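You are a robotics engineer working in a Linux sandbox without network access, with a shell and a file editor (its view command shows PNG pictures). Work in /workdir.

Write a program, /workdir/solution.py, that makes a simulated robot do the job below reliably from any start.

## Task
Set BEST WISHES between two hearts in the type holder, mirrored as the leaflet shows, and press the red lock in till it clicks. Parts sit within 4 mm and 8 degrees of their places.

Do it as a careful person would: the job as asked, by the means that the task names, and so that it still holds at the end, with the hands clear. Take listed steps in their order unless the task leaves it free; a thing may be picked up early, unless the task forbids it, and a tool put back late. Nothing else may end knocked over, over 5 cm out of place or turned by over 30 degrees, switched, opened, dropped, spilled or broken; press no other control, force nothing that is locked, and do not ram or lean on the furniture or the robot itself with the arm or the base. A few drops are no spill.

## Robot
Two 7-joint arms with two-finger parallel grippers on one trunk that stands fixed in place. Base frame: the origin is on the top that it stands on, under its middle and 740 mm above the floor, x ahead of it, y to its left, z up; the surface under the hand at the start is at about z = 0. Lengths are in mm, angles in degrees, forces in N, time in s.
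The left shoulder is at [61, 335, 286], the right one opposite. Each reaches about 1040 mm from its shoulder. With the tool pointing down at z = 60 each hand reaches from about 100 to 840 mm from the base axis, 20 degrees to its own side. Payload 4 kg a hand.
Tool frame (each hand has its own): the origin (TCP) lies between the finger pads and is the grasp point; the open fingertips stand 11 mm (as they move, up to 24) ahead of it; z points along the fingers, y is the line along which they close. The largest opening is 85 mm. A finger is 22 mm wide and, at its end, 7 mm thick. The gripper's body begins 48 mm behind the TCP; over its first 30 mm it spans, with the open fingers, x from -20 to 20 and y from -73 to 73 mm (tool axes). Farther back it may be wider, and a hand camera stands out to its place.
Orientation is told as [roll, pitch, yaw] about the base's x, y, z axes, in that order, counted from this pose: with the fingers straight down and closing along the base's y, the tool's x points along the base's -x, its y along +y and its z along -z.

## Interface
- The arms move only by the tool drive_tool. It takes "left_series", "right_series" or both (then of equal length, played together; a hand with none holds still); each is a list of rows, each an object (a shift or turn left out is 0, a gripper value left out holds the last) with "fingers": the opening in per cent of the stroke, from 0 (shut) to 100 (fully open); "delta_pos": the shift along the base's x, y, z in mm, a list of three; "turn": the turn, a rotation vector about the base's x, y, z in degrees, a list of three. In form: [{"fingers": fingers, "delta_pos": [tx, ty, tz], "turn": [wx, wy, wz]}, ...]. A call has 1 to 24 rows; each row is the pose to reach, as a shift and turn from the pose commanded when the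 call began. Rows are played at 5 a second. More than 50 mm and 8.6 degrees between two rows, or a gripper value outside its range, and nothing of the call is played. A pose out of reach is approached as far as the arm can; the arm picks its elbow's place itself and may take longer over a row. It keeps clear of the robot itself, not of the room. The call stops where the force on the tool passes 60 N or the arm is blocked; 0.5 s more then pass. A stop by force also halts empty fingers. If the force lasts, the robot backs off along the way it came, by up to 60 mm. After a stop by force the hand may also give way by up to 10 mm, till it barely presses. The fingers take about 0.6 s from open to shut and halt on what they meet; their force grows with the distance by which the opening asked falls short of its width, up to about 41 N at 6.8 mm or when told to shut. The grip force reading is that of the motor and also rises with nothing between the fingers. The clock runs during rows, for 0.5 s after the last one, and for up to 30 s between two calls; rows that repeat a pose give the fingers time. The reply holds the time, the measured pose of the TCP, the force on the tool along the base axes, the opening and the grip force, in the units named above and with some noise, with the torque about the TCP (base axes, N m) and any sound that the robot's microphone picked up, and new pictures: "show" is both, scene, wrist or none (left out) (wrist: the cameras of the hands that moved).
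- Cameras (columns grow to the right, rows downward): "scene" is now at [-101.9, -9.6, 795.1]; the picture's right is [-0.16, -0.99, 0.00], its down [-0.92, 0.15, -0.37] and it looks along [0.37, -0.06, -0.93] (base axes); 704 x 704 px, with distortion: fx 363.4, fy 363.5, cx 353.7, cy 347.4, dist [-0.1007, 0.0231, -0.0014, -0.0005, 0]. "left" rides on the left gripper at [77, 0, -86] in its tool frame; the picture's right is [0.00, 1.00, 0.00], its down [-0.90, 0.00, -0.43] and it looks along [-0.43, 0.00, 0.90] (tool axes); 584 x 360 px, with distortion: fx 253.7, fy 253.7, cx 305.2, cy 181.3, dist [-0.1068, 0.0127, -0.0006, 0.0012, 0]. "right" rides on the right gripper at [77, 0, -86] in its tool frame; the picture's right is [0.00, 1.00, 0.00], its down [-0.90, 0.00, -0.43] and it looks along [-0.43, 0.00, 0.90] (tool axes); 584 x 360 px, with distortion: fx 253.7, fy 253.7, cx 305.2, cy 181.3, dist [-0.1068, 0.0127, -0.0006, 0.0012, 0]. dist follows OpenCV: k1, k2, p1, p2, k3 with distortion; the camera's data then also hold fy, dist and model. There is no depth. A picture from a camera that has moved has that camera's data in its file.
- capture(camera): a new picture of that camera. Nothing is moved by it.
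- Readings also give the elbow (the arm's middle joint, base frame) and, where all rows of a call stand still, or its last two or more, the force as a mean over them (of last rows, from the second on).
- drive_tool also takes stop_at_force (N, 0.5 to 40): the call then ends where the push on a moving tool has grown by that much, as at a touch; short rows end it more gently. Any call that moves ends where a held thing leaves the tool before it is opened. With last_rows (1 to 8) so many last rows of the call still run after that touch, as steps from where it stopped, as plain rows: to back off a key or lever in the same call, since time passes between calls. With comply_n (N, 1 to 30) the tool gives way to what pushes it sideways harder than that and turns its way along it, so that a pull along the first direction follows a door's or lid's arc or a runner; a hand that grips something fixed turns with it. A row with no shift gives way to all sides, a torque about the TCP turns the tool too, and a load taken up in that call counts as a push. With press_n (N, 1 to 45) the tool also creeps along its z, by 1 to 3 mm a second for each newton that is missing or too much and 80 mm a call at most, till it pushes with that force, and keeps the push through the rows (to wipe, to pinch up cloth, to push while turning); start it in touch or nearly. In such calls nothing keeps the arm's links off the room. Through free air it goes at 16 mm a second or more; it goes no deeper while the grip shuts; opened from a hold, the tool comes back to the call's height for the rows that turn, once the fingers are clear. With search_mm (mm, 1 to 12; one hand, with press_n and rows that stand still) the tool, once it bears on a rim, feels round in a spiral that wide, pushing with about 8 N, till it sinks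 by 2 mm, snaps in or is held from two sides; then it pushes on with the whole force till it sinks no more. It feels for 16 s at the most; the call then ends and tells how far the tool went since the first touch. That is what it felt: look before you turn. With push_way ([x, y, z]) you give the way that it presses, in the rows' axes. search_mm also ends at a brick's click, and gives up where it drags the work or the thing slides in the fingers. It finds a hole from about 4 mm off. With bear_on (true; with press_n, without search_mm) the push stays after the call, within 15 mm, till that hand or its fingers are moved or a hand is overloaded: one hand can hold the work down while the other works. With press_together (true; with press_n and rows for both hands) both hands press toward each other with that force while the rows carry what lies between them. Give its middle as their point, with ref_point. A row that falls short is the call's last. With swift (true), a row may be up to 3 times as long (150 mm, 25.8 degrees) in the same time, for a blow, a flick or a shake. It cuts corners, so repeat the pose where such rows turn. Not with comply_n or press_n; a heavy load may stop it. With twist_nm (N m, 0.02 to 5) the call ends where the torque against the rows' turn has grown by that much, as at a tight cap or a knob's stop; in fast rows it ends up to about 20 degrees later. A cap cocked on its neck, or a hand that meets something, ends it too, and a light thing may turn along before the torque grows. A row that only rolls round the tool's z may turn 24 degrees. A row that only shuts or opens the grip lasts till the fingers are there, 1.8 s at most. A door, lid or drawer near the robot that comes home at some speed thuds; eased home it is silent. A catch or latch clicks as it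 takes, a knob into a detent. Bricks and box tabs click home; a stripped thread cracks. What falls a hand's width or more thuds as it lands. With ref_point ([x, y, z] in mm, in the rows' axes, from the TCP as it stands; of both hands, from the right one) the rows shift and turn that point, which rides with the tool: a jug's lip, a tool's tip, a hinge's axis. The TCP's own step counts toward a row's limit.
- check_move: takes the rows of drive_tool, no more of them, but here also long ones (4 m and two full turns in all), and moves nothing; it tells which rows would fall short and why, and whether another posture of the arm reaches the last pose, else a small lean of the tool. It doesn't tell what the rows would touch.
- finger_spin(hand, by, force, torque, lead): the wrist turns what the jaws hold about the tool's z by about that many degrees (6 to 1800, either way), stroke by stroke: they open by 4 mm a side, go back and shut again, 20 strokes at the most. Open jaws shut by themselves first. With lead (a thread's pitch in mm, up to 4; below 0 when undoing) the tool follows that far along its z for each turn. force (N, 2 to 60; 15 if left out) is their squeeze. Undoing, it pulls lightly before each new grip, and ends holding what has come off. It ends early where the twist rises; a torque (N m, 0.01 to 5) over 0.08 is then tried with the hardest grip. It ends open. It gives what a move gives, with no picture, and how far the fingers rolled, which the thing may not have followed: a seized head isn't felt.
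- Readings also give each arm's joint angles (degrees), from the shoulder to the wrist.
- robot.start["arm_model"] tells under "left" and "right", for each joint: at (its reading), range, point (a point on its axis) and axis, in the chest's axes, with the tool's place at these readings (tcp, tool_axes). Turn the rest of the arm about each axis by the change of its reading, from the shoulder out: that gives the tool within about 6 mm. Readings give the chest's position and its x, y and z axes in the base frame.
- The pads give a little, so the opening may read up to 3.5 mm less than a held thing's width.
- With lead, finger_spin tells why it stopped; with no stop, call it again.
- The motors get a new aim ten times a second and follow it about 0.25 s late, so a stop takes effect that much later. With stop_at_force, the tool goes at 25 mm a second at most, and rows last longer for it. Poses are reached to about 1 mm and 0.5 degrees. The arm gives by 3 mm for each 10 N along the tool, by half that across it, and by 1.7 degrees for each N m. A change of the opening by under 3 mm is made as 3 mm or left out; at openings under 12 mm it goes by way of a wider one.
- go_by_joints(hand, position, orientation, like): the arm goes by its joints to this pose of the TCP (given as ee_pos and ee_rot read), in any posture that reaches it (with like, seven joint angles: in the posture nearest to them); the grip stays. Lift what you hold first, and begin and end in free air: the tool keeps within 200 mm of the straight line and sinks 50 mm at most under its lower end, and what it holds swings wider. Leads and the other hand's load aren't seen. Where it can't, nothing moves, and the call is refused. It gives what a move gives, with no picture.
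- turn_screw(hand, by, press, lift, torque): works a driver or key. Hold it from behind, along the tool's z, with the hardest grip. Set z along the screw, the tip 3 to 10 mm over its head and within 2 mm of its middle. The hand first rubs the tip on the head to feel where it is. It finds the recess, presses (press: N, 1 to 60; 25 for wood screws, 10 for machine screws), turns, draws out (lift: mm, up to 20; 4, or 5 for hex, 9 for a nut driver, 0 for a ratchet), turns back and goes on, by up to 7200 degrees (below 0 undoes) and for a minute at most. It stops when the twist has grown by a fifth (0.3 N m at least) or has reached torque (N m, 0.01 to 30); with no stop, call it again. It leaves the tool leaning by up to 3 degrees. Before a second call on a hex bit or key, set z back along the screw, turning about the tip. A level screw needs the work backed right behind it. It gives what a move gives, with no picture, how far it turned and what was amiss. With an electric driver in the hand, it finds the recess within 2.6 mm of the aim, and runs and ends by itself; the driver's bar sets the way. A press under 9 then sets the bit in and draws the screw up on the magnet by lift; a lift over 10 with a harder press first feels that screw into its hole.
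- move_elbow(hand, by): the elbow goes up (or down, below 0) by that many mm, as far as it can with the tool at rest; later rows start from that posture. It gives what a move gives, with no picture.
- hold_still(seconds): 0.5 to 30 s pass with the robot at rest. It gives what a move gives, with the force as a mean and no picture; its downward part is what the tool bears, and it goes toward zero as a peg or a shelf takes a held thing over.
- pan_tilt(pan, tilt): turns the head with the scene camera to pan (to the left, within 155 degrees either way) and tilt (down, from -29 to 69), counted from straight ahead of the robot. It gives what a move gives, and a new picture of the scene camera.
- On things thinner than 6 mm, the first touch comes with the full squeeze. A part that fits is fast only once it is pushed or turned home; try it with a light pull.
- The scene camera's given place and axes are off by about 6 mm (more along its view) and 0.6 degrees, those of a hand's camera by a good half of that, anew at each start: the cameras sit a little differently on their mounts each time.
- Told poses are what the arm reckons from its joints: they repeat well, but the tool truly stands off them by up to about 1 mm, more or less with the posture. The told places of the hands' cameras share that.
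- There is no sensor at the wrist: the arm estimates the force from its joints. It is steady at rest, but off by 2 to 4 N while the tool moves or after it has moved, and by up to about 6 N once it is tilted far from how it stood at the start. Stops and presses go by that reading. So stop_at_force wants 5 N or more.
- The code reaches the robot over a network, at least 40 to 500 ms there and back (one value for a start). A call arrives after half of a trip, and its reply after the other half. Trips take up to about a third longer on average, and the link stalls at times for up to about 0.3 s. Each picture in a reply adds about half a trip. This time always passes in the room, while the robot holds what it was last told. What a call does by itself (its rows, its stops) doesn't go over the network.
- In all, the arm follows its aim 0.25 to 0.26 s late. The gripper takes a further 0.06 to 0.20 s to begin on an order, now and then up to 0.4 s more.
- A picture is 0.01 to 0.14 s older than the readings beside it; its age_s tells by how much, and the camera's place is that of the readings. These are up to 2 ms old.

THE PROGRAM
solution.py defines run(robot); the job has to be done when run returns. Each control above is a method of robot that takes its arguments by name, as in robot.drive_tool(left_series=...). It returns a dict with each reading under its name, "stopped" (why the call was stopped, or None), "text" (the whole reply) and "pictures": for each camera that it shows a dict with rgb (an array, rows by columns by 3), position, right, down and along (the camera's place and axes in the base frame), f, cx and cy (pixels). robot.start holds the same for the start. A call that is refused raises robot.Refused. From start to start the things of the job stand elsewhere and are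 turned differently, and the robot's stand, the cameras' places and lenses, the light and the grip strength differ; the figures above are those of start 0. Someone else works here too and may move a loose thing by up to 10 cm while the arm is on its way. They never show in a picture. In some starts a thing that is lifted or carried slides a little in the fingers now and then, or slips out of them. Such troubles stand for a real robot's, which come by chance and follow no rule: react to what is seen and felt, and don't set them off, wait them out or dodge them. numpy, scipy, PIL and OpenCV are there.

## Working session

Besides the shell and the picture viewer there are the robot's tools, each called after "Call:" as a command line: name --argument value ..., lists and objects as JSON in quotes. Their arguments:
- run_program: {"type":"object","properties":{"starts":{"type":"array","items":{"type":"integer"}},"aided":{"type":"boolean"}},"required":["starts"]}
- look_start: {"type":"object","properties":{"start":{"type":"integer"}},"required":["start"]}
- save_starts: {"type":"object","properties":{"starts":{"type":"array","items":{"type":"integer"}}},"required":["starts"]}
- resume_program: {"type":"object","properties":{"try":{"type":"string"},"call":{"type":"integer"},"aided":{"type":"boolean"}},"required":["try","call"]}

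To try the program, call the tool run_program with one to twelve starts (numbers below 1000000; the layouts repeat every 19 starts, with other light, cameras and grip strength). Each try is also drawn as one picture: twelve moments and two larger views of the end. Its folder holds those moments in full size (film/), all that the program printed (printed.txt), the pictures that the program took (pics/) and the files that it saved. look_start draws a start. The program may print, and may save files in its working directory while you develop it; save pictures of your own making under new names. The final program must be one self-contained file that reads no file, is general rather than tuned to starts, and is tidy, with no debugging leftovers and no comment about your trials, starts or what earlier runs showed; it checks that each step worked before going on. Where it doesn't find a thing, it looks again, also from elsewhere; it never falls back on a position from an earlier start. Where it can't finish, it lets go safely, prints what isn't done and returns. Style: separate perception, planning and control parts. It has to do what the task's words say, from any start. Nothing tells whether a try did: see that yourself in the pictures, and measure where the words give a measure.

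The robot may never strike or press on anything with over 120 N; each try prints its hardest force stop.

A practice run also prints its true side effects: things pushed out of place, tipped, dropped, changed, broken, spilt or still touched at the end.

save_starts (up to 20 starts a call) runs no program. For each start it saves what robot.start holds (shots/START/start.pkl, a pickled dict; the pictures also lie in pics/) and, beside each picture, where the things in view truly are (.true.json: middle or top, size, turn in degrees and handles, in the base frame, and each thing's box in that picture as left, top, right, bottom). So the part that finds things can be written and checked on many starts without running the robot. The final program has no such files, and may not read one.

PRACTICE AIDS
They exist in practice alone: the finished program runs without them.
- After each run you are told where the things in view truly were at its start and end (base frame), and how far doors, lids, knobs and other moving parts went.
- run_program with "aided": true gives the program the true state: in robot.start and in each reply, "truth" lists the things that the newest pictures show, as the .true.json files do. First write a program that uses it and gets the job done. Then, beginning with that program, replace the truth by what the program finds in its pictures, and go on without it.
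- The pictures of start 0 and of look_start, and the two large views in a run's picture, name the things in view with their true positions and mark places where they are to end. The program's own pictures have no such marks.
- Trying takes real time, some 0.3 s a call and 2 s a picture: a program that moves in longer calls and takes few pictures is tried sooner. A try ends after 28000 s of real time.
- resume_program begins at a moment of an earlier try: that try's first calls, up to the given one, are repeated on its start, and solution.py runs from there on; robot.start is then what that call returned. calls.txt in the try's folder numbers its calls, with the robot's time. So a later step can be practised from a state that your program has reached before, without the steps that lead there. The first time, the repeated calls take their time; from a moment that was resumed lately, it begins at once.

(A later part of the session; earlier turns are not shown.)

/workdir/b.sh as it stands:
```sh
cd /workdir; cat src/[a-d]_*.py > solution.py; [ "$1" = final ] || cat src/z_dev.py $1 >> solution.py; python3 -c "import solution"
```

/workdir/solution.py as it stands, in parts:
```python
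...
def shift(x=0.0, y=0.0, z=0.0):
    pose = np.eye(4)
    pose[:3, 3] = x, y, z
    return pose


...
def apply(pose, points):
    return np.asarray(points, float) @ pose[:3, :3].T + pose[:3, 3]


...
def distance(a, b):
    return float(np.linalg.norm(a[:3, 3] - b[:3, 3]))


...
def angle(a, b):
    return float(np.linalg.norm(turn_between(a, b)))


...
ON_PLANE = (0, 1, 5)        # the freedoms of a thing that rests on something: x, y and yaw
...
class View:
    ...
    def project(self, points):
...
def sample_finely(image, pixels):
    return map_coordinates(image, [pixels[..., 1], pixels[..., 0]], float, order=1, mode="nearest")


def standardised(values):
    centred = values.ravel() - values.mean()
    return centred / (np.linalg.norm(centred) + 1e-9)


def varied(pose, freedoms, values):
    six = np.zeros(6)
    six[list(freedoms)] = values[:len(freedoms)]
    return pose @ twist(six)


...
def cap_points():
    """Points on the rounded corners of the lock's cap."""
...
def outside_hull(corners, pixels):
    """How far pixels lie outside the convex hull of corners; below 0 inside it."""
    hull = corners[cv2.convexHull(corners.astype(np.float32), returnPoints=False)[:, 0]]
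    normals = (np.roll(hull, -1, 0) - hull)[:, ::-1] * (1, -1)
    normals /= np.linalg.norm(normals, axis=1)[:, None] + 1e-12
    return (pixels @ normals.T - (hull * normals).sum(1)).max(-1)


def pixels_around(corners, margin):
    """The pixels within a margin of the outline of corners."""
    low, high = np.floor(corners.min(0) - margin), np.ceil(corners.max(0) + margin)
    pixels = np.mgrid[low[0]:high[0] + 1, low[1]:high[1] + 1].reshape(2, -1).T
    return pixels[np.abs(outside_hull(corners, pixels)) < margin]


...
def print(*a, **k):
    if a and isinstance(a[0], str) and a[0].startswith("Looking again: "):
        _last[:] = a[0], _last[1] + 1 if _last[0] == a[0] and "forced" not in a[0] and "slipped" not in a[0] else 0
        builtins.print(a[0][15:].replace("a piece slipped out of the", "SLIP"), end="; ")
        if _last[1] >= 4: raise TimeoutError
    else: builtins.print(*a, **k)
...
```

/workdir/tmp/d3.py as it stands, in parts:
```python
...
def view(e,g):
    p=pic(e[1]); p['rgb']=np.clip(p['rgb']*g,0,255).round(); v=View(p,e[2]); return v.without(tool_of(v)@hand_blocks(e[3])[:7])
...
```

```bash
cd /workdir && sed -n 1,330p src/d_control.py
```

```text
# ======================================================================================
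# Control
# ======================================================================================

ROWS_PER_CALL, ROW_SHIFT, ROW_TURN = 24, 49.0, 8.55
FREE_PACE, CARRY_PACE, NEAR_PACE, FEEL_PACE = 46.0, 25.0, 12.0, 4.5     # mm a row
LOOK_OPENING, LEAST_HELD = 70.0, 6.0
REST_POSTURE = [-29, 3, 0, 97, 0, 80, 100]                             # joint angles, with the elbow up
PRESS_FORCES = (15, 25, 35, 45)
MOST_IDLE_STEPS = 30                                                   # in a row that get no piece set


class Trouble(Exception):
    """A step did not work out."""


class Arm:
    """One arm with its gripper and its camera."""

    def __init__(self, robot, side, world):
        self.robot, self.side, self.world = robot, side, world
        chest = np.array(robot.start["chest position"])
        self.reach = Reach(side, chest + (*robot.start["arm_model"][side]["point"][0][:2], 0))
        self.rest = level(350, SIDES[side] * 490, 340, SIDES[side] * 110) @ POINT_DOWN
        self.mount = None       # how its camera truly sits, once that is known
        self.grip = None        # how it took the piece that it holds
        self.clicked = False    # whether something has been heard to click under it
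        self.hindered = True    # whether its posture is in doubt till it has been to rest
        self.read(robot.start)
        self.aim, self.yaw = self.pose, yaw_of(self.pose)

    def read(self, reply):
        self.reply = reply
        self.pose = shift(*reply[self.side + "_ee_pos"])
        self.pose[:3, :3] = Rotation.from_euler("xyz", reply[self.side + "_ee_rot"], degrees=True).as_matrix()
        self.pose = self.pose @ POINT_DOWN
        self.width, self.joints = reply[self.side + "_width"], np.array(reply[self.side + "_joint angles"])
        self.clicked |= bool(re.search(r"heard:.*(snap|click)", reply.get("text", "")))

    def rows(self, poses):
        """Poses as shifts and turns from the aim. The turns run on past half a turn."""
        rows, last = [], np.zeros(3)
        for pose in poses:
            short = turn_between(self.aim, pose)
            last = min((short + laps * unit(short) for laps in (0, -360, 360)),
                       key=lambda vector: np.linalg.norm(vector - last))
            rows.append({"delta_pos": (pose[:3, 3] - self.aim[:3, 3]).tolist(), "turn": last.tolist()})
        return rows

    def set_aim(self, pose):
        self.yaw += wrap(yaw_of(pose) - yaw_of(self.aim))
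        self.aim = pose

    def follow(self, poses, opening=None, **options):
        """Play poses as rows. Tells whether all of them were played."""
        fingers = {} if opening is None else {"fingers": 100 * opening / STROKE_OF_JAWS}
        poses = in_steps(self.aim, poses, ROW_SHIFT)
        while poses:
            rows = self.rows(poses[:ROWS_PER_CALL])
            fitting = next((i for i in range(1, len(rows))
                            if math.dist(rows[i - 1]["turn"], rows[i]["turn"]) > ROW_TURN), len(rows))
            part, poses = poses[:fitting], poses[fitting:]
            series = [{**row, **fingers} for row in rows[:fitting]]
            self.read(self.robot.drive_tool(**{self.side + "_series": series}, **options))
            stopped = self.reply["stopped"] or "out of reach" in self.reply["text"]
            if stopped:
                reached = int(np.argmin([distance(p, self.pose) + angle(p, self.pose) for p in part]))
                part = part[:reached] + [self.pose]
            for pose in part:
                self.set_aim(pose)
            if self.grip and ("left the tool" in self.reply["text"] or self.width < LEAST_HELD):
                self.grip = None
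                raise Trouble(f"a piece slipped out of the {self.side} hand")
            if stopped:
                return False
        return True

    def arrive(self, way, opening):
        """Follow a way through free air and come to rest at its end."""
        end = way[-1]
        if not self.follow(way + [end] * 2, opening) or distance(self.pose, end) > 4 or angle(self.pose, end) > 2.5:
            self.set_aim(self.pose)
            self.hindered = True
            raise Trouble(f"the {self.side} hand did not get where it was sent")
        self.aim = shift(*0.2 * (self.pose[:3, 3] - self.aim[:3, 3])) @ self.aim

    def move(self, pose, opening=None):
        """Go a short way, straight."""
        self.arrive(eased_way(self.aim, pose, wrap(yaw_of(pose) - self.yaw), NEAR_PACE), opening)

    def way_to(self, start, yaw, end):
        return self.reach.route(start, yaw, end, self.world.tall_blocks(), CARRY_PACE if self.grip else FREE_PACE)

    def travel(self, pose, opening=None):
        """Go a long way, over all that lies on the table."""
        self.arrive(self.way_to(self.aim, self.yaw, pose), opening)

    def can_travel(self, *poses):
        """Ask the robot whether the arm gets through these poses, one after the other."""
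        way, start, yaw = [], self.aim, self.yaw
        for end in poses:
            leg = self.way_to(start, yaw, end)
            way += leg[::-math.ceil(len(leg) / (ROWS_PER_CALL // len(poses)))][::-1]
            start, yaw = end, self.reach.unwound_yaw(end)
        try:
            reply = self.robot.check_move(**{self.side + "_series": self.rows(way)})
        except self.robot.Refused:
            return False
        return "every row is in reach" in reply["text"]

    def feel_to(self, pose, force):
        """Go slowly toward a pose. Tells whether the way was free."""
        return self.follow(eased_way(self.aim, pose, 0, FEEL_PACE) + [pose], stop_at_force=force)

    def rise(self):
        """Go straight up till the fingers, and what they hold, are over all pieces."""
        lowest = min(apply(self.aim @ pad, CUBE)[:, 2].min() for pad in finger_blocks(round(self.width))[:2])
        lack = self.world.clear_height() + (14 if self.grip else 6) - lowest
        if lack > 1:
            self.move(self.reach.eased_out(shift(z=lack) @ self.aim))

    def set_jaws(self, opening):
        self.follow([self.aim] * 4, opening)

    def take(self, grip):
        """From above a piece, go down around it and shut the fingers."""
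        if not self.feel_to(grip.tool, 9):
            raise Trouble("the fingers met something on their way down")
        self.set_jaws(0)
        if not (LEAST_HELD if grip.rough else grip.span - 2.8) < self.width < grip.span + 2.8:
            self.set_jaws(grip.opening)
            raise Trouble(f"the fingers shut to {self.width:.1f} mm instead of {grip.span:.1f}")
        self.grip, self.clicked = grip, False

    def release(self):
        self.grip = None
        self.set_jaws(self.width + 9)
        self.rise()

    def touch(self, tool):
        """Go down in small steps, a little past a pose, till the tool meets something."""
        self.follow(in_steps(self.aim, [shift(z=-3) @ tool], 1.2), stop_at_force=6)

    def put_down(self, tool):
        """Carry the piece to where the tool is to be, lower it till it rests, and let it go."""
        self.travel(shift(z=CLEAR_Z) @ tool)
        if self.feel_to(shift(z=6) @ tool, 9):
            self.touch(tool)
        self.release()

    def let_go(self):
        """Put back what the hand holds, or put it down here if that has failed before, and get clear."""
        self.rise()
        if self.grip:
            tool = self.grip.tool
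            self.grip = replace(self.grip, tool=shift(z=tool[2, 3] - self.aim[2, 3]) @ self.aim)
            self.put_down(tool)

    def drag(self, start, end):
        """Set the shut fingers on a piece, bear on it lightly and draw it along."""
        self.travel(shift(z=35) @ start, 0)
        if self.feel_to(shift(z=6) @ start, 9):
            self.touch(start)
            bearing = shift(z=self.aim[2, 3] - start[2, 3] - 2.2)
            self.follow(in_steps(self.aim, [bearing @ start] * 2 + [bearing @ end], 3), stop_at_force=20)
        self.rise()

    def press(self, top):
        """With shut fingers, press ever harder where the tool at top just touches, till it clicks."""
        self.travel(shift(z=15) @ top, 0)
        self.clicked = False
        self.touch(top)
        for force in PRESS_FORCES:
            if not self.clicked and distance(self.pose, top) < 5:
                self.follow([self.aim] * 8, press_n=force)
        self.follow(in_steps(self.aim, [shift(z=45) @ self.aim] * 3, NEAR_PACE))
        self.set_aim(self.pose)
        self.rise()

    def go_to_rest(self):
        """Go to the resting place, and by the joints into the resting posture if the arm ends in another."""
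        if distance(self.aim, self.rest) > 10:
            by_rows = not self.is_wound() and self.can_travel(self.rest)
            above = self.reach.eased_out(shift(z=max(self.rest[2, 3] - self.aim[2, 3], 0)) @ self.aim)
            way = self.way_to(self.aim, self.yaw, self.rest) if by_rows else eased_way(self.aim, above, 0, CARRY_PACE)
            self.follow(way + way[-1:], LOOK_OPENING)
        if distance(self.pose, self.rest) > 10 or np.abs(self.joints - REST_POSTURE).max() > 30:
            self.read(self.robot.go_by_joints(hand=self.side, position=self.rest[:3, 3].tolist(),
                                              orientation=[0, 0, yaw_of(self.rest)], like=REST_POSTURE))
            self.aim, self.yaw = self.pose, yaw_of(self.pose)
        self.hindered = False

    def is_wound(self):
        """Whether the arm has got into a posture that the planner's model of it does not cover."""
        return self.hindered or self.joints[5] < 0 or np.abs(self.joints[[0, 2, 4]]).max() > 125

    def look(self):
        view = View(self.robot.capture(camera=self.side)["pictures"][self.side], self.mount)
        return view.without(self.pose @ hand_blocks(round(self.width))[:7])


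class Body:
    """The two arms. One works at a time, while the other rests out of its way."""

    def __init__(self, robot, world):
        self.arms = [Arm(robot, side, world) for side in SIDES]
        self.reaches = [arm.reach for arm in self.arms]
        self.world, self.busy = world, self.arms[0]
        world.posts = [POST_BLOCK] + [shift(*reach.shoulder[:2]) @ POST_BLOCK for reach in self.reaches]

    def use(self, reach):
        self.busy = self.arms[self.reaches.index(reach)]
        for arm in self.arms:
            if arm is not self.busy or arm.is_wound():
                arm.go_to_rest()
        return self.busy

    def nearest_to(self, point):
        return sorted(self.reaches, key=lambda reach: level_distance(reach.shoulder, point))

    def go_to_rest(self):
        for arm in self.arms:
            arm.go_to_rest()

    def look_from(self, poses, reaches):
        """A view from the first of these poses that one of the arms gets to, or None."""
        for reach, wanted in itertools.product(reaches, poses):
            pose = reach.eased_out(wanted)
            if (reach.strain(pose) < 1 and distance(pose, wanted) < 0.25 * pose[2, 3]
                    and gap_between(pose @ hand_blocks(LOOK_OPENING), self.world.tall_blocks()) > 15
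                    and self.use(reach).can_travel(pose)):
                self.busy.travel(pose, LOOK_OPENING)
                return self.busy.look()
        return None


class Surveyor:
    """Moves the cameras about to bring what is known of the world up to date."""

    def __init__(self, robot, body, world):
        self.robot, self.body, self.world = robot, body, world
        self.lost = True        # whether the holder and the cases have to be looked for from afar
        self.rounds = 0

    def take_stock(self, hint):
        """Find everything anew. Pieces that are not in the cases are first looked for at hint."""
        world, former = self.world, self.world.stock
        self.rounds += 1
        if self.lost:
            self.find_furniture()
        self.lost = True
        for arm in self.body.arms:
            if arm.mount is None:
                self.calibrate(arm)
        holder_views = self.survey_holder()
        seen = [piece for index in range(len(world.cases)) for piece in self.survey_case(index)]
        self.lost = False

        world.stock = []
        moved = [piece for piece in seen if former and not any(is_unmoved(piece, other) for other in former)]
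        for piece in seen:
            if piece not in moved:
                world.take_in(piece)
        unseen = self.unseen_in_line(holder_views)
        if unseen and world.missing():
            self.inspect(holder_views[0], world.line()[unseen[0]].middle + (0, 0, 15))
        self.search([hint] + [other.middle for other in former if not any(is_unmoved(piece, other) for piece in seen)])
        self.recount([index for index in unseen if not world.is_covered(world.line()[index])])
        for piece in moved:
            if not world.neighbours(piece, -3):
                world.take_in(piece)
        for piece in world.stock:
            earlier = min((other for other in former if other.kind == piece.kind),
                          key=lambda other: distance(other.pose, piece.pose), default=piece)
            piece.pose = squared_to(earlier.pose, piece).pose

    def unseen_in_line(self, views):
        """The numbers of the set pieces that show neither in these views nor at a closer look."""
        def shows(piece):
            closer = (self.body.look_from(close_views(piece.middle, yaw), self.body.nearest_to(piece.middle))
                      for yaw in (180, 90, -90))
            return any(view and stands_in_place(view, piece) for view in itertools.chain(views, closer))

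        return [index for index, piece in enumerate(self.world.line()) if not shows(piece)]

    def recount(self, gone):
        """Let the line end where the first piece has gone from it, unless it is locked."""
        world, line = self.world, self.world.line()
        if gone and not world.locked:
            world.count = gone[0]
            world.stock += [line[index] for index in range(gone[0], len(line)) if index not in gone]
            self.search([line[gone[0]].middle])

    def wide_views(self):
        self.body.go_to_rest()
        yield View(self.robot.capture(camera="scene")["pictures"]["scene"])
        for pan in (20, -20, 0):
            yield View(self.robot.pan_tilt(pan=pan, tilt=62)["pictures"]["scene"])
        for y in (200, 0, -200):
            view = self.body.look_from([level(300, y, 300, yaw) @ POINT_DOWN for yaw in (180, 90, -90)],
                                       self.body.nearest_to((300, y)))
            if view:
                yield view

    def find_furniture(self):
        """Find the holder, the cases and the leaflet roughly."""
        holder, cases = None, []
        for view in self.wide_views():
            if self.world.leaflet is None:
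                self.world.leaflet = spot_leaflet(view, (500, 0), 650)
            if holder is None:
                holder = spot_holder(view, (350, 0), 550, self.world.count)
            cases += [case for case in spot_cases(view, (350, 0), 700)
                      if all(distance(case, other) > 130 for other in cases)]
            if holder is not None and len(cases) >= 2 and self.world.leaflet is not None:
                break
        if holder is None:
            raise Trouble("the type holder is nowhere to be seen")
        self.world.holder, self.world.cases = holder, cases

    def calibrate(self, arm):
        poses = sorted(calibration_views(self.world.holder),
                       key=lambda pose: abs(arm.reach.unwound_yaw(pose)))
        views = [view for pose in poses if (view := self.body.look_from(
            [pose @ turn(z=off) for off in (0, 25, -25, 45, -45)], [arm.reach]))]
        guess = spot_holder(max(views, key=lambda view: view.pose[2, 3]),
                            self.world.holder[:2, 3], 260, self.world.count) if len(views) > 2 else None
        fit = guess is not None and fit_mount(views, guess)
        if not fit:
```

```bash
cd /workdir && sed -n 330,616p src/d_control.py; cat src/z_dev.py; cat tmp/d5.py tmp/d4.py tmp/d3.py tmp/ed.py
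```

```text
        if not fit:
            raise Trouble(f"the {arm.side} camera's views of the holder do not agree")
        arm.mount, self.world.holder = fit

    def look_over(self, tray, x=0):
        """A view from above of the holder or a case; from the other side in every other round."""
        yaws = yaw_of(tray) + np.array([90, -90, 65, 115, -65, -115, 30, 150, -30, -150]) * (-1) ** self.rounds
        view = self.body.look_from(overviews(apply(tray, (x, 0, 0)), yaws), self.body.nearest_to(tray[:3, 3]))
        if not view:
            raise Trouble("no hand gets over the holder or a case")
        return view

    def survey_holder(self):
        """Find the holder exactly. Gives two views of it."""
        views = [self.look_over(self.world.holder, x) for x in (30, -30)]
        guess = spot_holder(views[1], self.world.holder[:2, 3], 260, self.world.count)
        if guess is None:
            raise Trouble("the holder is not where it was")
        self.world.holder = guess
        self.confirm_holder(views[1])
        return views

    def confirm_holder(self, view, held=()):
        holder = fit_holder(view.without([piece.body for piece in (*self.world.line(), *held)]), self.world.holder)
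        if holder is None:
            raise Trouble("the holder is not where it was")
        self.world.holder = holder

    def survey_case(self, index):
        """Find a case exactly. Gives the pieces that stand in it."""
        case = self.world.cases[index]
        view = self.look_over(case)
        found = spot_cases(view, case[:2, 3], 180, 1.5, yaw_of(case) + np.arange(-7, 8))
        if not found:
            raise Trouble("a type case is not where it was")
        self.world.cases[index] = case = found[0]
        return [squared_to(case, piece) for piece in find_pieces(view, WIDTH, apply(case, (0, 0, FELT_Z)), 125)
                if self.world.is_in_case(piece)]

    def search(self, places):
        """Look for the missing pieces around these places, and then all over the work area."""
        world, visited, bare = self.world, [], []
        trays = [tray[:3, 3] for tray in (*world.cases, world.holder)]
        for place in (*places, *trays, *world.work_area(130, 60)):
            if not world.missing() or any(level_distance(place, other) < 70 for other in visited):
                continue
            visited.append(place)
            yaws = 180 + np.array([30, -30, 75, -75, 120, -120]) * (-1) ** self.rounds
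            view = self.body.look_from(overviews(place, yaws), self.body.nearest_to(place))
            while view and world.missing():
                spots = [spot for spot in odd_spots(view, world.coloured_blocks())
                         if level_distance(spot, place) < 150
                         and all(level_distance(spot, other) > 15 for other in bare)]
                if not spots:
                    break
                spot = min(spots, key=lambda spot: level_distance(spot, place))
                if not self.inspect(view, spot):
                    bare.append(spot)

    def inspect(self, overview, spot):
        """Look at a spot from all sides, and take in the missing piece that lies there, if one does."""
        world, reaches = self.world, self.body.nearest_to(spot)
        slack = reaches[0].slack_yaw(shift(*spot) @ POINT_DOWN)
        views = [view for off in (-135, -45, 45, 135)
                 if (view := self.body.look_from(side_views(spot, slack + off), reaches))]
        piece = len(views) > 1 and find_fallen([overview] + views, world.missing(), spot,
                                               world.coloured_blocks(), [TABLE_BLOCK, *world.blocks()])
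        taken = bool(piece) and world.take_in(piece)
        self.body.busy.rise()
        return taken


class Compositor:
    """Does the job, piece by piece, and takes stock again whenever a step goes wrong."""

    def __init__(self, robot):
        self.robot, self.world = robot, World()
        self.body = Body(robot, self.world)
        self.surveyor = Surveyor(robot, self.body, self.world)
        self.hint = np.array([350, 0, 0])   # where to look first while the stock is out of date, else None
        self.homes = {}                     # where the spare letters stood at first
        self.failed = []                    # the poses of the tool at which it failed to take a piece
        self.deep_enough = BODY_DEPTH - 0.5     # the opening that tells a piece's depth from its height
        self.checked = False

    # ---- taking and moving a piece ---------------------------------------------------

    def is_promising(self, grip):
        return sum(distance(grip.tool, tool) < 3 and angle(grip.tool, tool) < 8 for tool in self.failed) < 2

    def is_misjudged(self, piece, span, width):
        """Whether the fingers tell that the space or the lock lies a quarter turn from how it seemed."""
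        if piece.kind not in (SPACE, LOCK) or round(span) not in (BODY_HEIGHT, BODY_DEPTH):
            return False
        self.deep_enough = np.clip(self.deep_enough, width - 0.85, width + 0.85)
        return (width > self.deep_enough) != (round(span) == BODY_DEPTH)

    def pick(self, arm, piece, grip):
        """Take a piece and lift it. Gives its pose in the tool's frame, or None if it lay otherwise."""
        arm.travel(grip.above, grip.opening)
        self.failed.append(grip.tool)
        if piece.read:
            seen = fit_piece(arm.look(), piece.kind, piece.pose)
            if seen.score < LIKELY or distance(seen.pose, piece.pose) > 4:
                raise Trouble(f"the {piece.kind} is not where it was")
            grip = replace(grip, tool=seen.pose @ inverse(piece.pose) @ grip.tool)
            piece.pose = seen.pose
        arm.take(grip)
        self.failed.pop()
        if self.is_misjudged(piece, grip.span, arm.width):
            self.world.stock[self.world.stock.index(piece)] = piece.look_alike(1)
            arm.release()
            return None
        held = inverse(grip.tool) @ shift(*grip.tool[:3, 3] - arm.pose[:3, 3]) @ piece.pose
        held = shift(y=-Piece(piece.kind, held).middle[1]) @ held
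        if piece.read and piece.kind != LOCK:       # the pads mirror the lock's red
            seen = fit_piece(arm.look(), piece.kind, arm.pose @ held)
            if seen.score >= LIKELY and distance(seen.pose, arm.pose @ held) < 2:
                held[:3, 3] = (inverse(arm.pose) @ seen.pose)[:3, 3]
        arm.move(grip.above)
        return held

    def insert(self, arm, piece, held, entry):
        """Carry a piece to the holder and set it at the end of the line."""
        def tool_for(pose):
            return self.world.holder @ pose @ inverse(held)

        def confirm_holder():
            self.surveyor.confirm_holder(arm.look(), [Piece(piece.kind, arm.pose @ held)])

        arm.travel(tool_for(entry.high))
        confirm_holder()
        if distance(arm.aim, tool_for(entry.high)) > 1:
            arm.move(tool_for(entry.high))
        if not arm.feel_to(tool_for(entry.low), 9):
            raise Trouble(f"the {piece.kind} met something over its place")
        confirm_holder()
        arm.follow([tool_for(pose) for pose in entry.to_rim()], stop_at_force=7)
        slid = arm.pose[2, 3] - tool_for(entry.on_rim)[2, 3]
        if not -2.5 < slid < 7:
            raise Trouble(f"the {piece.kind} did not find the slot's rim")
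        held = shift(z=slid) @ held
        arm.follow([tool_for(pose) for pose in entry.from_rim()], stop_at_force=14)
        if distance(arm.pose, tool_for(entry.place)) > 2.5:
            raise Trouble(f"the {piece.kind} did not go down to its place")
        self.world.stock.remove(piece)
        self.world.count += 1
        arm.release()
        self.world.locked = piece.kind == LOCK and arm.clicked
        if not stands_in_place(arm.look(), self.world.line()[-1]):
            raise Trouble(f"the {piece.kind} is not seen in its place")

    def try_to_set(self, piece):
        """Take a piece straight to its place. Tells whether there was a way to do so."""
        if not piece.read or self.world.is_covered(piece) or self.world.without(piece).on_holder():
            return False
        for _, reach, grip, side in ways_to_set(self.body.reaches, self.world, piece):
            entry, hold = Entry(self.world.count, side), inverse(piece.pose) @ grip.tool
            ends = [self.world.holder @ pose @ hold for pose in (entry.on_rim, entry.place)]
            if self.is_promising(grip) and (arm := self.body.use(reach)).can_travel(grip.tool, *ends):
                held = self.pick(arm, piece, grip)
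                if held is not None:
                    self.insert(arm, piece, held, entry)
                return True
        return False

    def try_to_shift(self, piece, home=None):
        """Take a piece to its home or a handier spot. Tells whether there was a way to do so."""
        for reach, grip, goal in itertools.islice(ways_to_shift(self.body.reaches, self.world, piece, home), 40):
            end = goal @ inverse(piece.pose) @ grip.tool
            if self.is_promising(grip) and (arm := self.body.use(reach)).can_travel(grip.tool, end):
                held = self.pick(arm, piece, grip)
                if held is not None:
                    arm.put_down(goal @ inverse(held))
                    piece.pose, self.hint = goal, goal[:3, 3]
                return True
        return False

    def try_to_drag(self, piece):
        """Drag a piece away from the others. Tells whether there was a way to do so."""
        for reach, start, end in ways_to_drag(self.body.reaches, self.world, piece)[:20]:
            if (arm := self.body.use(reach)).can_travel(start, end):
                self.hint = end[:3, 3]
                arm.drag(start, end)
                return True
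        return False

    def make_handy(self, pieces):
        """Shift one of these pieces, or what lies on it; else make room for the fingers."""
        near = [other for piece in pieces for other in self.world.neighbours(piece, 30)]
        on_top = [other for other in near if any(lies_on(other, piece) for piece in pieces)]
        for attempt, choices in ((self.try_to_shift, on_top + pieces), (self.try_to_drag, pieces),
                                 (self.try_to_shift, near)):
            if any(map(attempt, choices)):
                return
        raise Trouble(f"no hand gets at the {pieces[0].kind}")

    # ---- the steps of the job --------------------------------------------------------

    def take_stock(self):
        self.body.busy.let_go()
        self.surveyor.take_stock(self.hint)
        self.hint = None
        for piece in self.world.stock:
            if piece.kind in SPARES and piece.read:
                self.homes.setdefault(piece.kind, piece.pose)

    def set_next(self):
        kind, strays = LINE[self.world.count], self.world.on_holder()
        pieces = [piece for piece in self.world.stock if piece.kind == kind]
        if not pieces and not strays:
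            raise Trouble(f"no {kind} is to be seen")
        pieces = [piece for piece in pieces if not (piece.read and self.world.is_in_case(piece))] or pieces
        if not any(self.try_to_set(piece) for piece in pieces):
            self.make_handy(strays or pieces)

    def check_line(self):
        unseen = self.surveyor.unseen_in_line(self.surveyor.survey_holder())
        if unseen:
            raise Trouble(f"the {LINE[unseen[0]]} is not seen in its place")

    def press_lock(self):
        self.check_line()
        for reach, top in ways_to_press(self.body.reaches, self.world.line()[-1]):
            if (arm := self.body.use(reach)).can_travel(top):
                arm.press(top)
                self.world.locked = arm.clicked
                break
        if not self.world.locked:
            raise Trouble("the lock did not click")

    def check_result(self):
        self.check_line()
        self.checked = True

    def upset_spares(self):
        """The spare letters that have been knocked over, turned, or taken out of their case."""
        def is_upset(piece):
            turned = wrap(yaw_of(piece.pose) - yaw_of(self.homes[piece.kind]), 180 if piece.kind in TWO_WAY else 360)
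            return not piece.read or abs(turned) > 22 or not self.world.is_in_case(piece)

        return [piece for piece in self.world.stock if piece.kind in self.homes and is_upset(piece)]

    def put_spare_back(self):
        piece = self.upset_spares()[0]
        home = self.homes[piece.kind]
        if not (piece.read and self.try_to_shift(piece, squared_to(piece.pose, Piece(piece.kind, home)).pose)):
            self.make_handy([piece])

    def open_steps(self):
        """What is still to be done, in its order, each with the step that works toward it."""
        steps = [(self.world.count < len(LINE), self.set_next, "setting " + ", ".join(LINE[self.world.count:])),
                 (not self.world.locked, self.press_lock, "pressing the lock home"),
                 (self.upset_spares(), self.put_spare_back, "putting a spare letter back"),
                 (not self.checked, self.check_result, "checking the finished line")]
        return [(step, words) for is_open, step, words in steps if is_open]

    def attempt(self, step):
        try:
            step()
        except (Trouble, self.robot.Refused, ValueError, cv2.error) as trouble:
            print(f"Looking again: {trouble}")
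            self.hint = self.body.busy.pose[:3, 3] if self.hint is None else self.hint

    def work(self):
        most_set = idle_steps = 0
        while self.open_steps() and idle_steps < MOST_IDLE_STEPS:
            self.attempt(self.open_steps()[0][0] if self.hint is None else self.take_stock)
            idle_steps = 0 if self.world.count > most_set else idle_steps + 1
            most_set = max(most_set, self.world.count)

    def finish(self):
        """Get the hands empty and clear, and tell how the job stands."""
        for arm in self.body.arms:
            for step in (arm.let_go, arm.go_to_rest):
                with suppress(Trouble, self.robot.Refused):
                    step()
        undone = [words for _, words in self.open_steps()]
        print("Not done: " + "; ".join(undone) + "." if undone else "The line is set and the lock has clicked.")


def run(robot):
    compositor = Compositor(robot)
    try:
        compositor.work()
    finally:
        compositor.finish()


# ---- dev logging (not part of the final file)
import sys, traceback
np.set_printoptions(precision=2, suppress=True, linewidth=200)
_log = open("log.txt", "w")
_J = [None]; _truth = [None]
def L(*a): print(*a, file=_log, flush=True)
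def _P(p): return None if p is None else np.r_[p[:3, 3], yaw_of(p)]
def _who():
    f = sys._getframe(2); n = []
    while f and len(n) < 3:
        if f.f_code.co_name not in ("w", "<lambda>", "<listcomp>", "<genexpr>"): n.append(f.f_code.co_name)
        f = f.f_back
    return "<".join(n)
def _wrap(owner, name, after):
    g = owner[name] if isinstance(owner, dict) else getattr(owner, name)
    def w(*a, **k):
        r = g(*a, **k); after(r, *a, **k); return r
    if isinstance(owner, dict): owner[name] = w
    else: setattr(owner, name, w)
_STD = ("time", "left_", "right_", "chest", "head", "left joints", "right joints")
def _f(r, arm, poses, opening=None, **o):
    extra = [l for l in arm.reply["text"].split("\n") if not l.startswith(_STD)]
    L(f"{arm.reply['time']:6.1f}", arm.side[0], _who(), len(poses), _P(arm.pose), "err", arm.pose[:3, 3] - poses[-1][:3, 3], "F", np.array(arm.reply[arm.side+"_contact_force"]), "w", arm.width,
      "j", np.round(arm.reply[arm.side + "_joint angles"]).astype(int), o or "", extra or "")
_wrap(Arm, "follow", _f)
_wrap(Compositor, "__init__", lambda r, j, robot: _J.__setitem__(0, j))
_wrap(globals(), "fit_holder", lambda r, v, g, *a, **k: L("   holder", _P(r), None if r is None else _P(inverse(g) @ r)))
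_wrap(globals(), "fit_mount", lambda r, v, g: L("   mount", r and (r[0][:3, 3], turn_between(np.eye(4), r[0]), _P(r[1]))))
_wrap(globals(), "spot_holder", lambda r, *a: L("   spot", _P(r)))
_wrap(globals(), "find_pieces", lambda r, *a: L("   found", [(p.kind, _P(p.pose).round(0).tolist(), round(float(p.score), 3)) for p in r]))
def _fp(r, v, kind, g, *a, **k):
    who = _who()
    if "find_" not in who and "in_both" not in who and not ("stands_in" in who and r.score > .9 and distance(r.pose, g) < 1.2 and "insert" not in who):
        d = inverse(g) @ r.pose
        L("   piece", who.split("<")[0], kind, round(r.score, 3), "d", d[:3, 3], turn_between(np.eye(4), d), "inH", _P(inverse(_J[0].world.holder) @ r.pose))
_wrap(globals(), "fit_piece", _fp)
def _ti(self, *a): L("TROUBLE", _J[0].world.count, *a); print(f"[{_J[0].world.count} t={_J[0].body.busy.reply['time']:.0f}]", end=" ")
_wrap(Arm, "can_travel", lambda r, arm, *p: r or L("   CANNOT", arm.side, _who(), [(_P(x).round(), round(arm.reach.strain(x), 2)) for x in p], _chk[0][:300]))
_wrap(Arm, "look", lambda r, arm: L("   look", arm.side, _who(), _n[0]))
_chk = [""]; _n = [0]
T_LIMIT = 4000
def _D(p): return p and (p.kind, p.middle.round(1).tolist(), "zaxis", p.pose[:3, 2].round(2).tolist(), round(yaw_of(p.pose)), round(float(p.score), 2), p.read)
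def _near(pt):
    T = _J[0].body.busy.reply.get("truth") or []
    return [(t["name"], t["centre"], t["tilt"], t["yaw"]) for t in T if math.dist(t["centre"][:2], pt[:2]) < 30]
_wrap(globals(), "find_fallen", lambda r, v, kinds, near, *a: L("   FALLEN", len(v), list(kinds), near.round(), "->", _D(r), _near(near)))
_wrap(globals(), "odd_spots", lambda r, *a: L("   odd", np.round(r).astype(int)[..., :2].tolist()[:12] if r else r))
_wrap(Compositor, "take_stock", lambda r, j: L("STOCK", j.world.count, "missing", dict(j.world.missing())))
def _att(r, j, step):
    L("STEP done", step.__name__, j.world.count)
    if j.body.busy.reply["time"] > T_LIMIT: raise TimeoutError
_wrap(Compositor, "attempt", _att)
_wrap(Arm, "put_down", lambda r, arm, tool: print(f"(put {math.degrees(math.acos(-tool[2,2]*.99999)):.0f})", end=" "))
_wrap(Arm, "drag", lambda r, *a: print("(drag)", end=" "))
_wrap(Arm, "take", lambda r, arm, g: g.rough and print("(rough)", end=" "))
_wrap(Compositor, "is_misjudged", lambda r, j, p, s, w: r and print(f"(misjudged {s:.0f} {w})", end=" "))
import builtins
_last = [None, 0]
def print(*a, **k):
    if a and isinstance(a[0], str) and a[0].startswith("Looking again: "):
        _last[:] = a[0], _last[1] + 1 if _last[0] == a[0] and "forced" not in a[0] and "slipped" not in a[0] else 0
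        builtins.print(a[0][15:].replace("a piece slipped out of the", "SLIP"), end="; ")
        if _last[1] >= 4: raise TimeoutError
    else: builtins.print(*a, **k)
Trouble.__init__ = _ti
_run = run
def run(robot):
    _wrap(robot, "check_move", lambda r, **k: _chk.__setitem__(0, r["text"]))
    _wrap(robot, "go_by_joints", lambda r, **k: L("   JOINTS", k["hand"], r["stopped"], r[k["hand"] + "_joint angles"]))
    _wrap(robot, "capture", lambda r, **k: _n.__setitem__(0, _n[0] + 1))
    try: _run(robot)
    except TimeoutError: print("time limit")
    except Exception: traceback.print_exc(file=sys.stdout, limit=-3)
    print("t", round(_J[0].body.busy.reply["time"]))
    T = robot.capture(camera="scene").get("truth")
    if T:
        H = [t for t in T if t["name"] == "type holder"][0]
        H = level(*H["centre"][:2], 0, H["yaw"]) @ shift(y=-38)
        for t in T: L("truth", t["name"], _P(inverse(H) @ level(*t["centre"], t["yaw"])), t["tilt"], t["foot_top_z"])
from d3 import *
E=[e for r in('020_start20','020_start21','020_start24','020_start27','020_start28','017_start12') for e in entries(r)]
R=[]
for g in(1,1.8):
  for e in E:
    if e[0] in('pick','stan') and e[4]==LOCK: pose=e[5]
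    elif e[0]=='hover' and e[5]==14: pose=e[4]@place_of(13)
    elif e[0]=='case' and any(k==LOCK for k,_,_ in e[4]): pose=level(*[p for k,p,_ in e[4] if k==LOCK][0])
    else: continue
    R.append((e,g,fit_piece(view(e,1),LOCK,pose).pose))
pickle.dump(R,open('tmp/locks2.pkl','wb'))
S=sorted(((fit_piece(view(e,g),LOCK,p).score,i) for i,(e,g,p) in enumerate(R)))[:24:3]
print([(round(float(s),2),R[i][0][0],R[i][1]) for s,i in S])
V=[(view(*R[i][:2]),apply(R[i][2],(0,0,24))) for s,i in S]
save('tmp/a.png',grid([crop(v,p,r=32,s=2.8)[0] for v,p in V]+[crop(v,p,np.dstack([v.chroma[...,0]*700]*3),r=32,s=2.8)[0] for v,p in V],8))
from d3 import *
E=[e for r in('020_start20','020_start24','020_start27','020_start28','017_start12') for e in entries(r)]
for g in map(float,sys.argv[1:]):
    o={}
    def add(k,x): o.setdefault(k,[]).append(x)
    for e in E:
        v=view(e,g)
        if e[0] in('hand','pick','stan') and e[4] in(SPACE,LOCK) and (e[0],e[4])!=('hand',LOCK): add(e[0]+e[4][0],fit_piece(v,e[4],e[5]).score)
        if e[0] in('hover','hclose'):
            w=World(holder=e[4],count=e[5]); hid=[p.body for p in w.line()]
            if e[0]=='hclose': hid.append(tool_of(v)@block(-12,12,-11,11,5,35))
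            H=fit_holder(v.without(hid),e[4]@shift(.5,.5,0)); add(e[0],H is not None)
            if H is not None: add(e[0]+'-d',-distance(H@place_of(min(e[5],13)),e[4]@place_of(min(e[5],13))))
        if e[0]=='hover' and e[5]==14:
            add('spot',spot_holder(v,e[4][:2,3],260,14) is not None)
            for p in w.line(): add('line'+(p.kind[0] if p.kind in(SPACE,LOCK) else 'L'),fit_piece(v,p.kind,p.pose).score)
        if e[0]=='case':
            c=np.mean([p for _,p,_ in e[4]],0)[:3]; C=spot_cases(v,c[:2],180,3,range(-130,-40,2)); add('case',len(C)>0)
            F=find_pieces(v,WIDTH,c,125); add('found8',sorted(p.kind for p in F)==sorted(k for k,_,_ in e[4])); add('fscore',min(p.score for p in F))
            if len(F)!=8: print([(p.kind,round(p.score,2)) for p in F])
    print(g,' | '.join(f"{k} {np.min(a):.2f}/{np.mean(a):.2f}" for k,a in o.items()),flush=True)
from h import *
import h
def entries(r):
    M=mounts(r); fs=[f for f in pics(r) if not f.split('/')[-1].startswith('000')]; H=None; n=None; cnt=0; out=[]; pk=0
    for l in open(f'runs/{r}/log.txt'):
        m=re.match(r'\s*look (left|right) (\S+) (\d+)',l)
        if m: side,who,n=m[1],m[2],int(m[3]); base=(fs[n-1],M[side],w)
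        m=re.search(r' w ([\d.]+) j',l)
        if m: w=round(float(m[1]))
        m=re.match(r'STEP done \S+ (\d+)',l)
        if m: cnt=int(m[1])
        m=re.match(r'\s*holder \[([^]]*)\]',l)
        if m: H=level(*map(float,m[1].split())); out.append(('hover' if 'survey' in who else 'hclose',*base,H,cnt))
        if l.strip().startswith('found') and 'survey_case' in who and cnt==0:
            F=eval(l.strip()[6:])
            if len(F)==8: out.append(('case',*base,F))
        m=re.match(r'\s*piece (pick|stands_in_place) (.*?) ([\d.]+) d.*inH \[([^]]*)\]',l)
        if m and who.startswith(('pick','insert')) and float(m[3])>.6:
            out.append(('hand' if w<23 else m[1][:4],*base,m[2],H@level(*map(float,m[4].split()))))
    return out
def view(e,g):
    p=pic(e[1]); p['rgb']=np.clip(p['rgb']*g,0,255).round(); v=View(p,e[2]); return v.without(tool_of(v)@hand_blocks(e[3])[:7])
if __name__=='__main__':
  E=[e for r in('020_start20','020_start24','020_start27','020_start28','017_start12') for e in entries(r)]
  for g in(1.0,1.8):
    for b in(1,.6,.4,0):
        o={}
        for e in E:
            if e[0] in('hand','pick','stan') and e[4] not in(SPACE,LOCK):
                v=view(e,g); v.shine=v.rgb[...,1]-b*v.rgb[...,2]; p=fit_piece(v,e[4],e[5])
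                o.setdefault(e[0],[]).append((p.score,*((p.pose-e[5])[:3,3]@tool_of(v)[:3,:2])))
        print(g,b,*[f"{k} min {np.min(a,0)[0]:.2f} mean {np.mean(a,0)} sd {np.std(a,0)[1]:.2f} |" for k,a in o.items()],flush=True)
def sub(f,*pairs):
    f={'a':'a_shapes','b':'b_perception','c':'c_planning','d':'d_control','z':'z_dev'}.get(f,f)
    if '/' not in f: f='/workdir/src/'+f+'.py'
    s=open(f).read()
    for a,b in pairs:
        if isinstance(a,tuple):
            i=s.index(a[0]); j=s.index(a[1],i) if a[1] else len(s); s=s[:i]+b+s[j:]
        else:
            assert a in s,(f,a)
            s=s.replace(a,b)
    open(f,'w').write(s)
```

```bash
cd /workdir && cat tmp/h.py tmp/c7.py; cat > tmp/d6.py <<'EOF'
from d3 import *
import solution as S
R=pickle.load(open('tmp/locks2.pkl','rb'))
R=[r for r in R if r[1]==1]
print(len(R))
def mk(mode):
    def fit_cap(view, pose, freedoms):
        def errors(values):
            outline = view.project(apply(varied(pose, freedoms, values), cap_points()))
            return np.r_[seen - standardised(expit(-outside_hull(outline, pixels) / 0.6)), 0.003 * values]
        for _ in range(2):
            corners=view.project(apply(pose, cap_points()))
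            pixels = pixels_around(corners, 7)
            im=view.chroma[...,0]
            if 'b' in mode: im=im*(1+0.7*view.burnt)
            if 'r' in mode:
                r,g,b=cv2.split(view.rgb); im=view.chroma[...,0]-view.chroma[...,1].clip(0)*0.5
            red=sample_finely(im, pixels)
            if 'a' in mode:
                lo=min(np.quantile(red[outside_hull(corners,pixels)>3],0.7)+0.03,0.16); hi=lo+0.1
            elif 'm' in mode:
                lo=min(np.quantile(red,0.4)+0.02,0.16); hi=lo+0.1
            else: lo,hi=.16,.3
            seen = standardised(np.clip(red, lo, hi))
            fit = least_squares(errors, np.zeros(len(freedoms)), max_nfev=20, ftol=1e-4)
            pose = varied(pose, freedoms, fit.x)
        return pose, 1 - fit.cost
    return fit_cap
for mode in sys.argv[1:]:
    f=mk(mode)
    for g in (0.6,1,1.4,1.8,2.2):
        o={}
        for e,_,p in R:
            q,s=f(view(e,g),p@shift(.7,-.5,0),ON_PLANE)
            o.setdefault(e[0],[]).append((s,distance(p,q),angle(p,q)))
        print(mode,g,' | '.join(f"{k} s {np.min(a,0)[0]:.2f}/{np.mean(a,0)[0]:.2f} d {np.max(a,0)[1]:.1f}/{np.mean(a,0)[1]:.2f} a {np.max(a,0)[2]:.0f}" for k,a in o.items()),flush=True)
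EOF
sh b.sh; time python3 tmp/d6.py x a m ab
```

```text
import sys,glob,json,pickle,time,re
import numpy as np
np.set_printoptions(precision=2,suppress=True,linewidth=170)
exec(''.join(open(f).read() for f in sorted(glob.glob('/workdir/src/[a-d]_*.py'))))
def pic(f):
    if f.endswith('.pkl'): return list(pickle.load(open(f,'rb'))['pictures'].values())[0]
    p=json.load(open(f[:-4]+'.json')); p['rgb']=cv2.imread(f)[...,::-1]; return p
def P(p): return None if p is None else np.r_[p[:3,3],yaw_of(p)]
def grid(I,n):
    I=list(I)+[I[0]*0]*(-len(I)%n); return np.vstack([np.hstack(I[i:i+n]) for i in range(0,len(I),n)])
def save(f,a): cv2.imwrite(f,np.clip(a,0,255).astype('u1')[...,::-1])
def mounts(run):
    out={};side=None
    for l in open(f'runs/{run}/log.txt'):
        m=re.match(r'\s*[\d.]+ ([lr]) ',l)
        if m: side={'l':'left','r':'right'}[m[1]]
        if l.strip().startswith('mount (array'):
            v=[float(x) for x in re.findall(r'-?\d+\.?\d*',l)]; out[side]=twist(v[:6]); out['H']=level(*v[6:10])
    return out
_c=np.eye(4); _c[:3,:3]=np.array([[0,1,0],[-.9028,0,-.43],[-.43,0,.9028]]).T; _c[:3,3]=76.8,0,-85.5
def tool_of(v): return v.told@inverse(_c)
def pics(run,side=''): return sorted(glob.glob(f'runs/{run}/pics/*{side}.png'),key=lambda f:int(f.split('/')[-1].split('_')[0]))
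def drop_files(): return sorted(glob.glob('/workdir/runs/*/D*.pkl'))
def load_drop(f):
    d=pickle.load(open(f,'rb')); V=[]
    for p,m,tool,w in d['shots']:
        V.append(View(p,m).without(tool@hand_blocks(round(w))[:7]))
    w=World([POST_BLOCK,shift(60,330)@POST_BLOCK,shift(60,-330)@POST_BLOCK],d['holder'],d['leaflet'],d['cases'],[Piece(*s) for s in d['stock']],d['count'])
    return d,V,w
def crop(v,pt,img=None,r=40,s=2.5):
    c=v.project(pt); M=np.array([[-s,0,s*(c[0]+r)],[0,-s,s*(c[1]+r)]])
    return cv2.warpAffine(v.rgb if img is None else img,M,(int(2*r*s),)*2,flags=cv2.INTER_CUBIC),M
from h import *
# negatives: empty next place, wrong kinds, half-turned
neg=[]
for r in('017_start1','017_start12'):
    M=mounts(r); fs=[f for f in pics(r) if not f.split('/')[-1].startswith('000')]; H=None
    for l in open(f'runs/{r}/log.txt'):
        m=re.match(r'\s*look (left|right) (\S+) (\d+)',l)
        if m: side,who,n=m[1],m[2],int(m[3])
        m=re.match(r'\s*holder \[([^]]*)\]',l)
        if m: H=level(*map(float,m[1].split()))
        m=re.match(r'\s*piece stands_in_place (.*?) ([\d.]+) d.*inH \[([^]]*)\]',l)
        if m and who.startswith('insert'):
            x=float(m[3].split()[0]); i=int(np.argmin([abs(place_of(k)[0,3]-x) for k in range(14)]))
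            v=View(pic(fs[n-1]),M[side])
            T=[('empty',LINE[i+1],H@place_of(i+1))] if i<13 else []
            T+=[('wrong',k,H@place_of(i)) for k in WIDTH if k!=LINE[i]]
            if LINE[i] not in TWO_WAY: T+=[('turned',LINE[i],H@place_of(i)@turn(z=180))]
            for c,k,g in T:
                p=fit_piece(v,k,g)
                if distance(p.pose,g)<3.5 and angle(p.pose,g)<8: neg.append((round(float(p.score),2),c,k,LINE[i]))
for c in('empty','wrong','turned'): print(sorted([n for n in neg if n[1]==c])[::-1][:6])
41
x 0.6 case s 0.96/0.97 d 0.1/0.07 a 0 | pick s 0.81/0.94 d 0.1/0.07 a 0 | stan s 0.65/0.81 d 0.2/0.06 a 0 | hover s 0.72/0.88 d 0.4/0.17 a 2
x 1 case s 0.97/0.98 d 0.0/0.00 a 0 | pick s 0.84/0.96 d 0.0/0.00 a 0 | stan s 0.67/0.83 d 0.0/0.01 a 0 | hover s 0.75/0.89 d 0.1/0.01 a 1
x 1.4 case s 0.87/0.95 d 0.8/0.24 a 4 | pick s 0.73/0.95 d 0.3/0.06 a 0 | stan s 0.67/0.82 d 0.1/0.06 a 0 | hover s 0.62/0.87 d 2.6/0.29 a 1
x 1.8 case s 0.47/0.84 d 3.0/1.02 a 9 | pick s 0.60/0.88 d 1.1/0.31 a 1 | stan s 0.59/0.73 d 2.0/0.57 a 1 | hover s 0.47/0.72 d 6.3/1.46 a 8
x 2.2 case s 0.38/0.68 d 3.2/1.66 a 9 | pick s 0.49/0.73 d 1.7/0.83 a 4 | stan s 0.47/0.62 d 2.3/1.05 a 2 | hover s 0.35/0.54 d 8.2/3.46 a 44
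a 0.6 case s 0.84/0.87 d 0.4/0.31 a 6 | pick s 0.80/0.90 d 0.3/0.11 a 1 | stan s 0.91/0.93 d 1.4/0.55 a 1 | hover s 0.81/0.87 d 1.4/0.33 a 6
a 1 case s 0.83/0.85 d 0.4/0.30 a 6 | pick s 0.76/0.89 d 0.2/0.11 a 1 | stan s 0.89/0.92 d 1.5/0.56 a 1 | hover s 0.80/0.85 d 1.5/0.36 a 6
a 1.4 case s 0.82/0.85 d 0.4/0.28 a 6 | pick s 0.75/0.87 d 0.2/0.11 a 1 | stan s 0.87/0.90 d 1.3/0.49 a 1 | hover s 0.79/0.85 d 1.6/0.38 a 6
a 1.8 case s 0.82/0.85 d 0.7/0.37 a 5 | pick s 0.74/0.86 d 0.6/0.29 a 1 | stan s 0.63/0.79 d 1.4/0.48 a 2 | hover s 0.52/0.83 d 5.2/0.89 a 4
a 2.2 case s 0.82/0.86 d 1.8/0.64 a 4 | pick s 0.58/0.82 d 1.0/0.56 a 2 | stan s 0.57/0.71 d 2.4/0.79 a 2 | hover s 0.47/0.78 d 8.3/1.81 a 39
m 0.6 case s 0.87/0.89 d 0.4/0.29 a 5 | pick s 0.91/0.96 d 0.3/0.09 a 1 | stan s 0.91/0.94 d 1.4/0.53 a 1 | hover s 0.82/0.88 d 1.2/0.30 a 6
m 1 case s 0.86/0.87 d 0.4/0.29 a 5 | pick s 0.90/0.95 d 0.2/0.09 a 1 | stan s 0.89/0.93 d 1.4/0.54 a 1 | hover s 0.81/0.87 d 1.3/0.32 a 6
m 1.4 case s 0.85/0.87 d 0.4/0.22 a 4 | pick s 0.88/0.95 d 0.2/0.10 a 1 | stan s 0.87/0.91 d 1.4/0.50 a 1 | hover s 0.78/0.87 d 1.3/0.32 a 6
m 1.8 case s 0.85/0.87 d 0.8/0.38 a 4 | pick s 0.73/0.92 d 0.6/0.28 a 1 | stan s 0.65/0.80 d 1.4/0.49 a 2 | hover s 0.55/0.85 d 4.0/0.80 a 4
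m 2.2 case s 0.84/0.87 d 1.9/0.72 a 3 | pick s 0.58/0.88 d 1.1/0.53 a 2 | stan s 0.57/0.71 d 2.5/0.85 a 2 | hover s 0.45/0.78 d 6.5/1.77 a 9
ab 0.6 case s 0.84/0.87 d 0.4/0.31 a 6 | pick s 0.80/0.90 d 0.3/0.11 a 1 | stan s 0.91/0.93 d 1.4/0.55 a 1 | hover s 0.81/0.87 d 1.4/0.33 a 6
ab 1 case s 0.83/0.85 d 0.4/0.30 a 6 | pick s 0.76/0.89 d 0.3/0.12 a 1 | stan s 0.89/0.92 d 1.5/0.56 a 1 | hover s 0.80/0.85 d 1.5/0.36 a 6
ab 1.4 case s 0.82/0.85 d 0.4/0.30 a 6 | pick s 0.75/0.87 d 0.6/0.16 a 1 | stan s 0.87/0.90 d 1.4/0.52 a 1 | hover s 0.79/0.84 d 1.5/0.38 a 6
ab 1.8 case s 0.82/0.85 d 0.5/0.33 a 6 | pick s 0.74/0.85 d 0.4/0.20 a 2 | stan s 0.71/0.85 d 1.1/0.39 a 1 | hover s 0.76/0.83 d 1.6/0.44 a 6
ab 2.2 case s 0.82/0.85 d 1.3/0.46 a 4 | pick s 0.62/0.84 d 0.7/0.38 a 2 | stan s 0.59/0.73 d 1.8/0.61 a 2 | hover s 0.55/0.82 d 3.9/0.89 a 5
real	0m23.205s
user	0m23.182s
sys	0m0.164s
```

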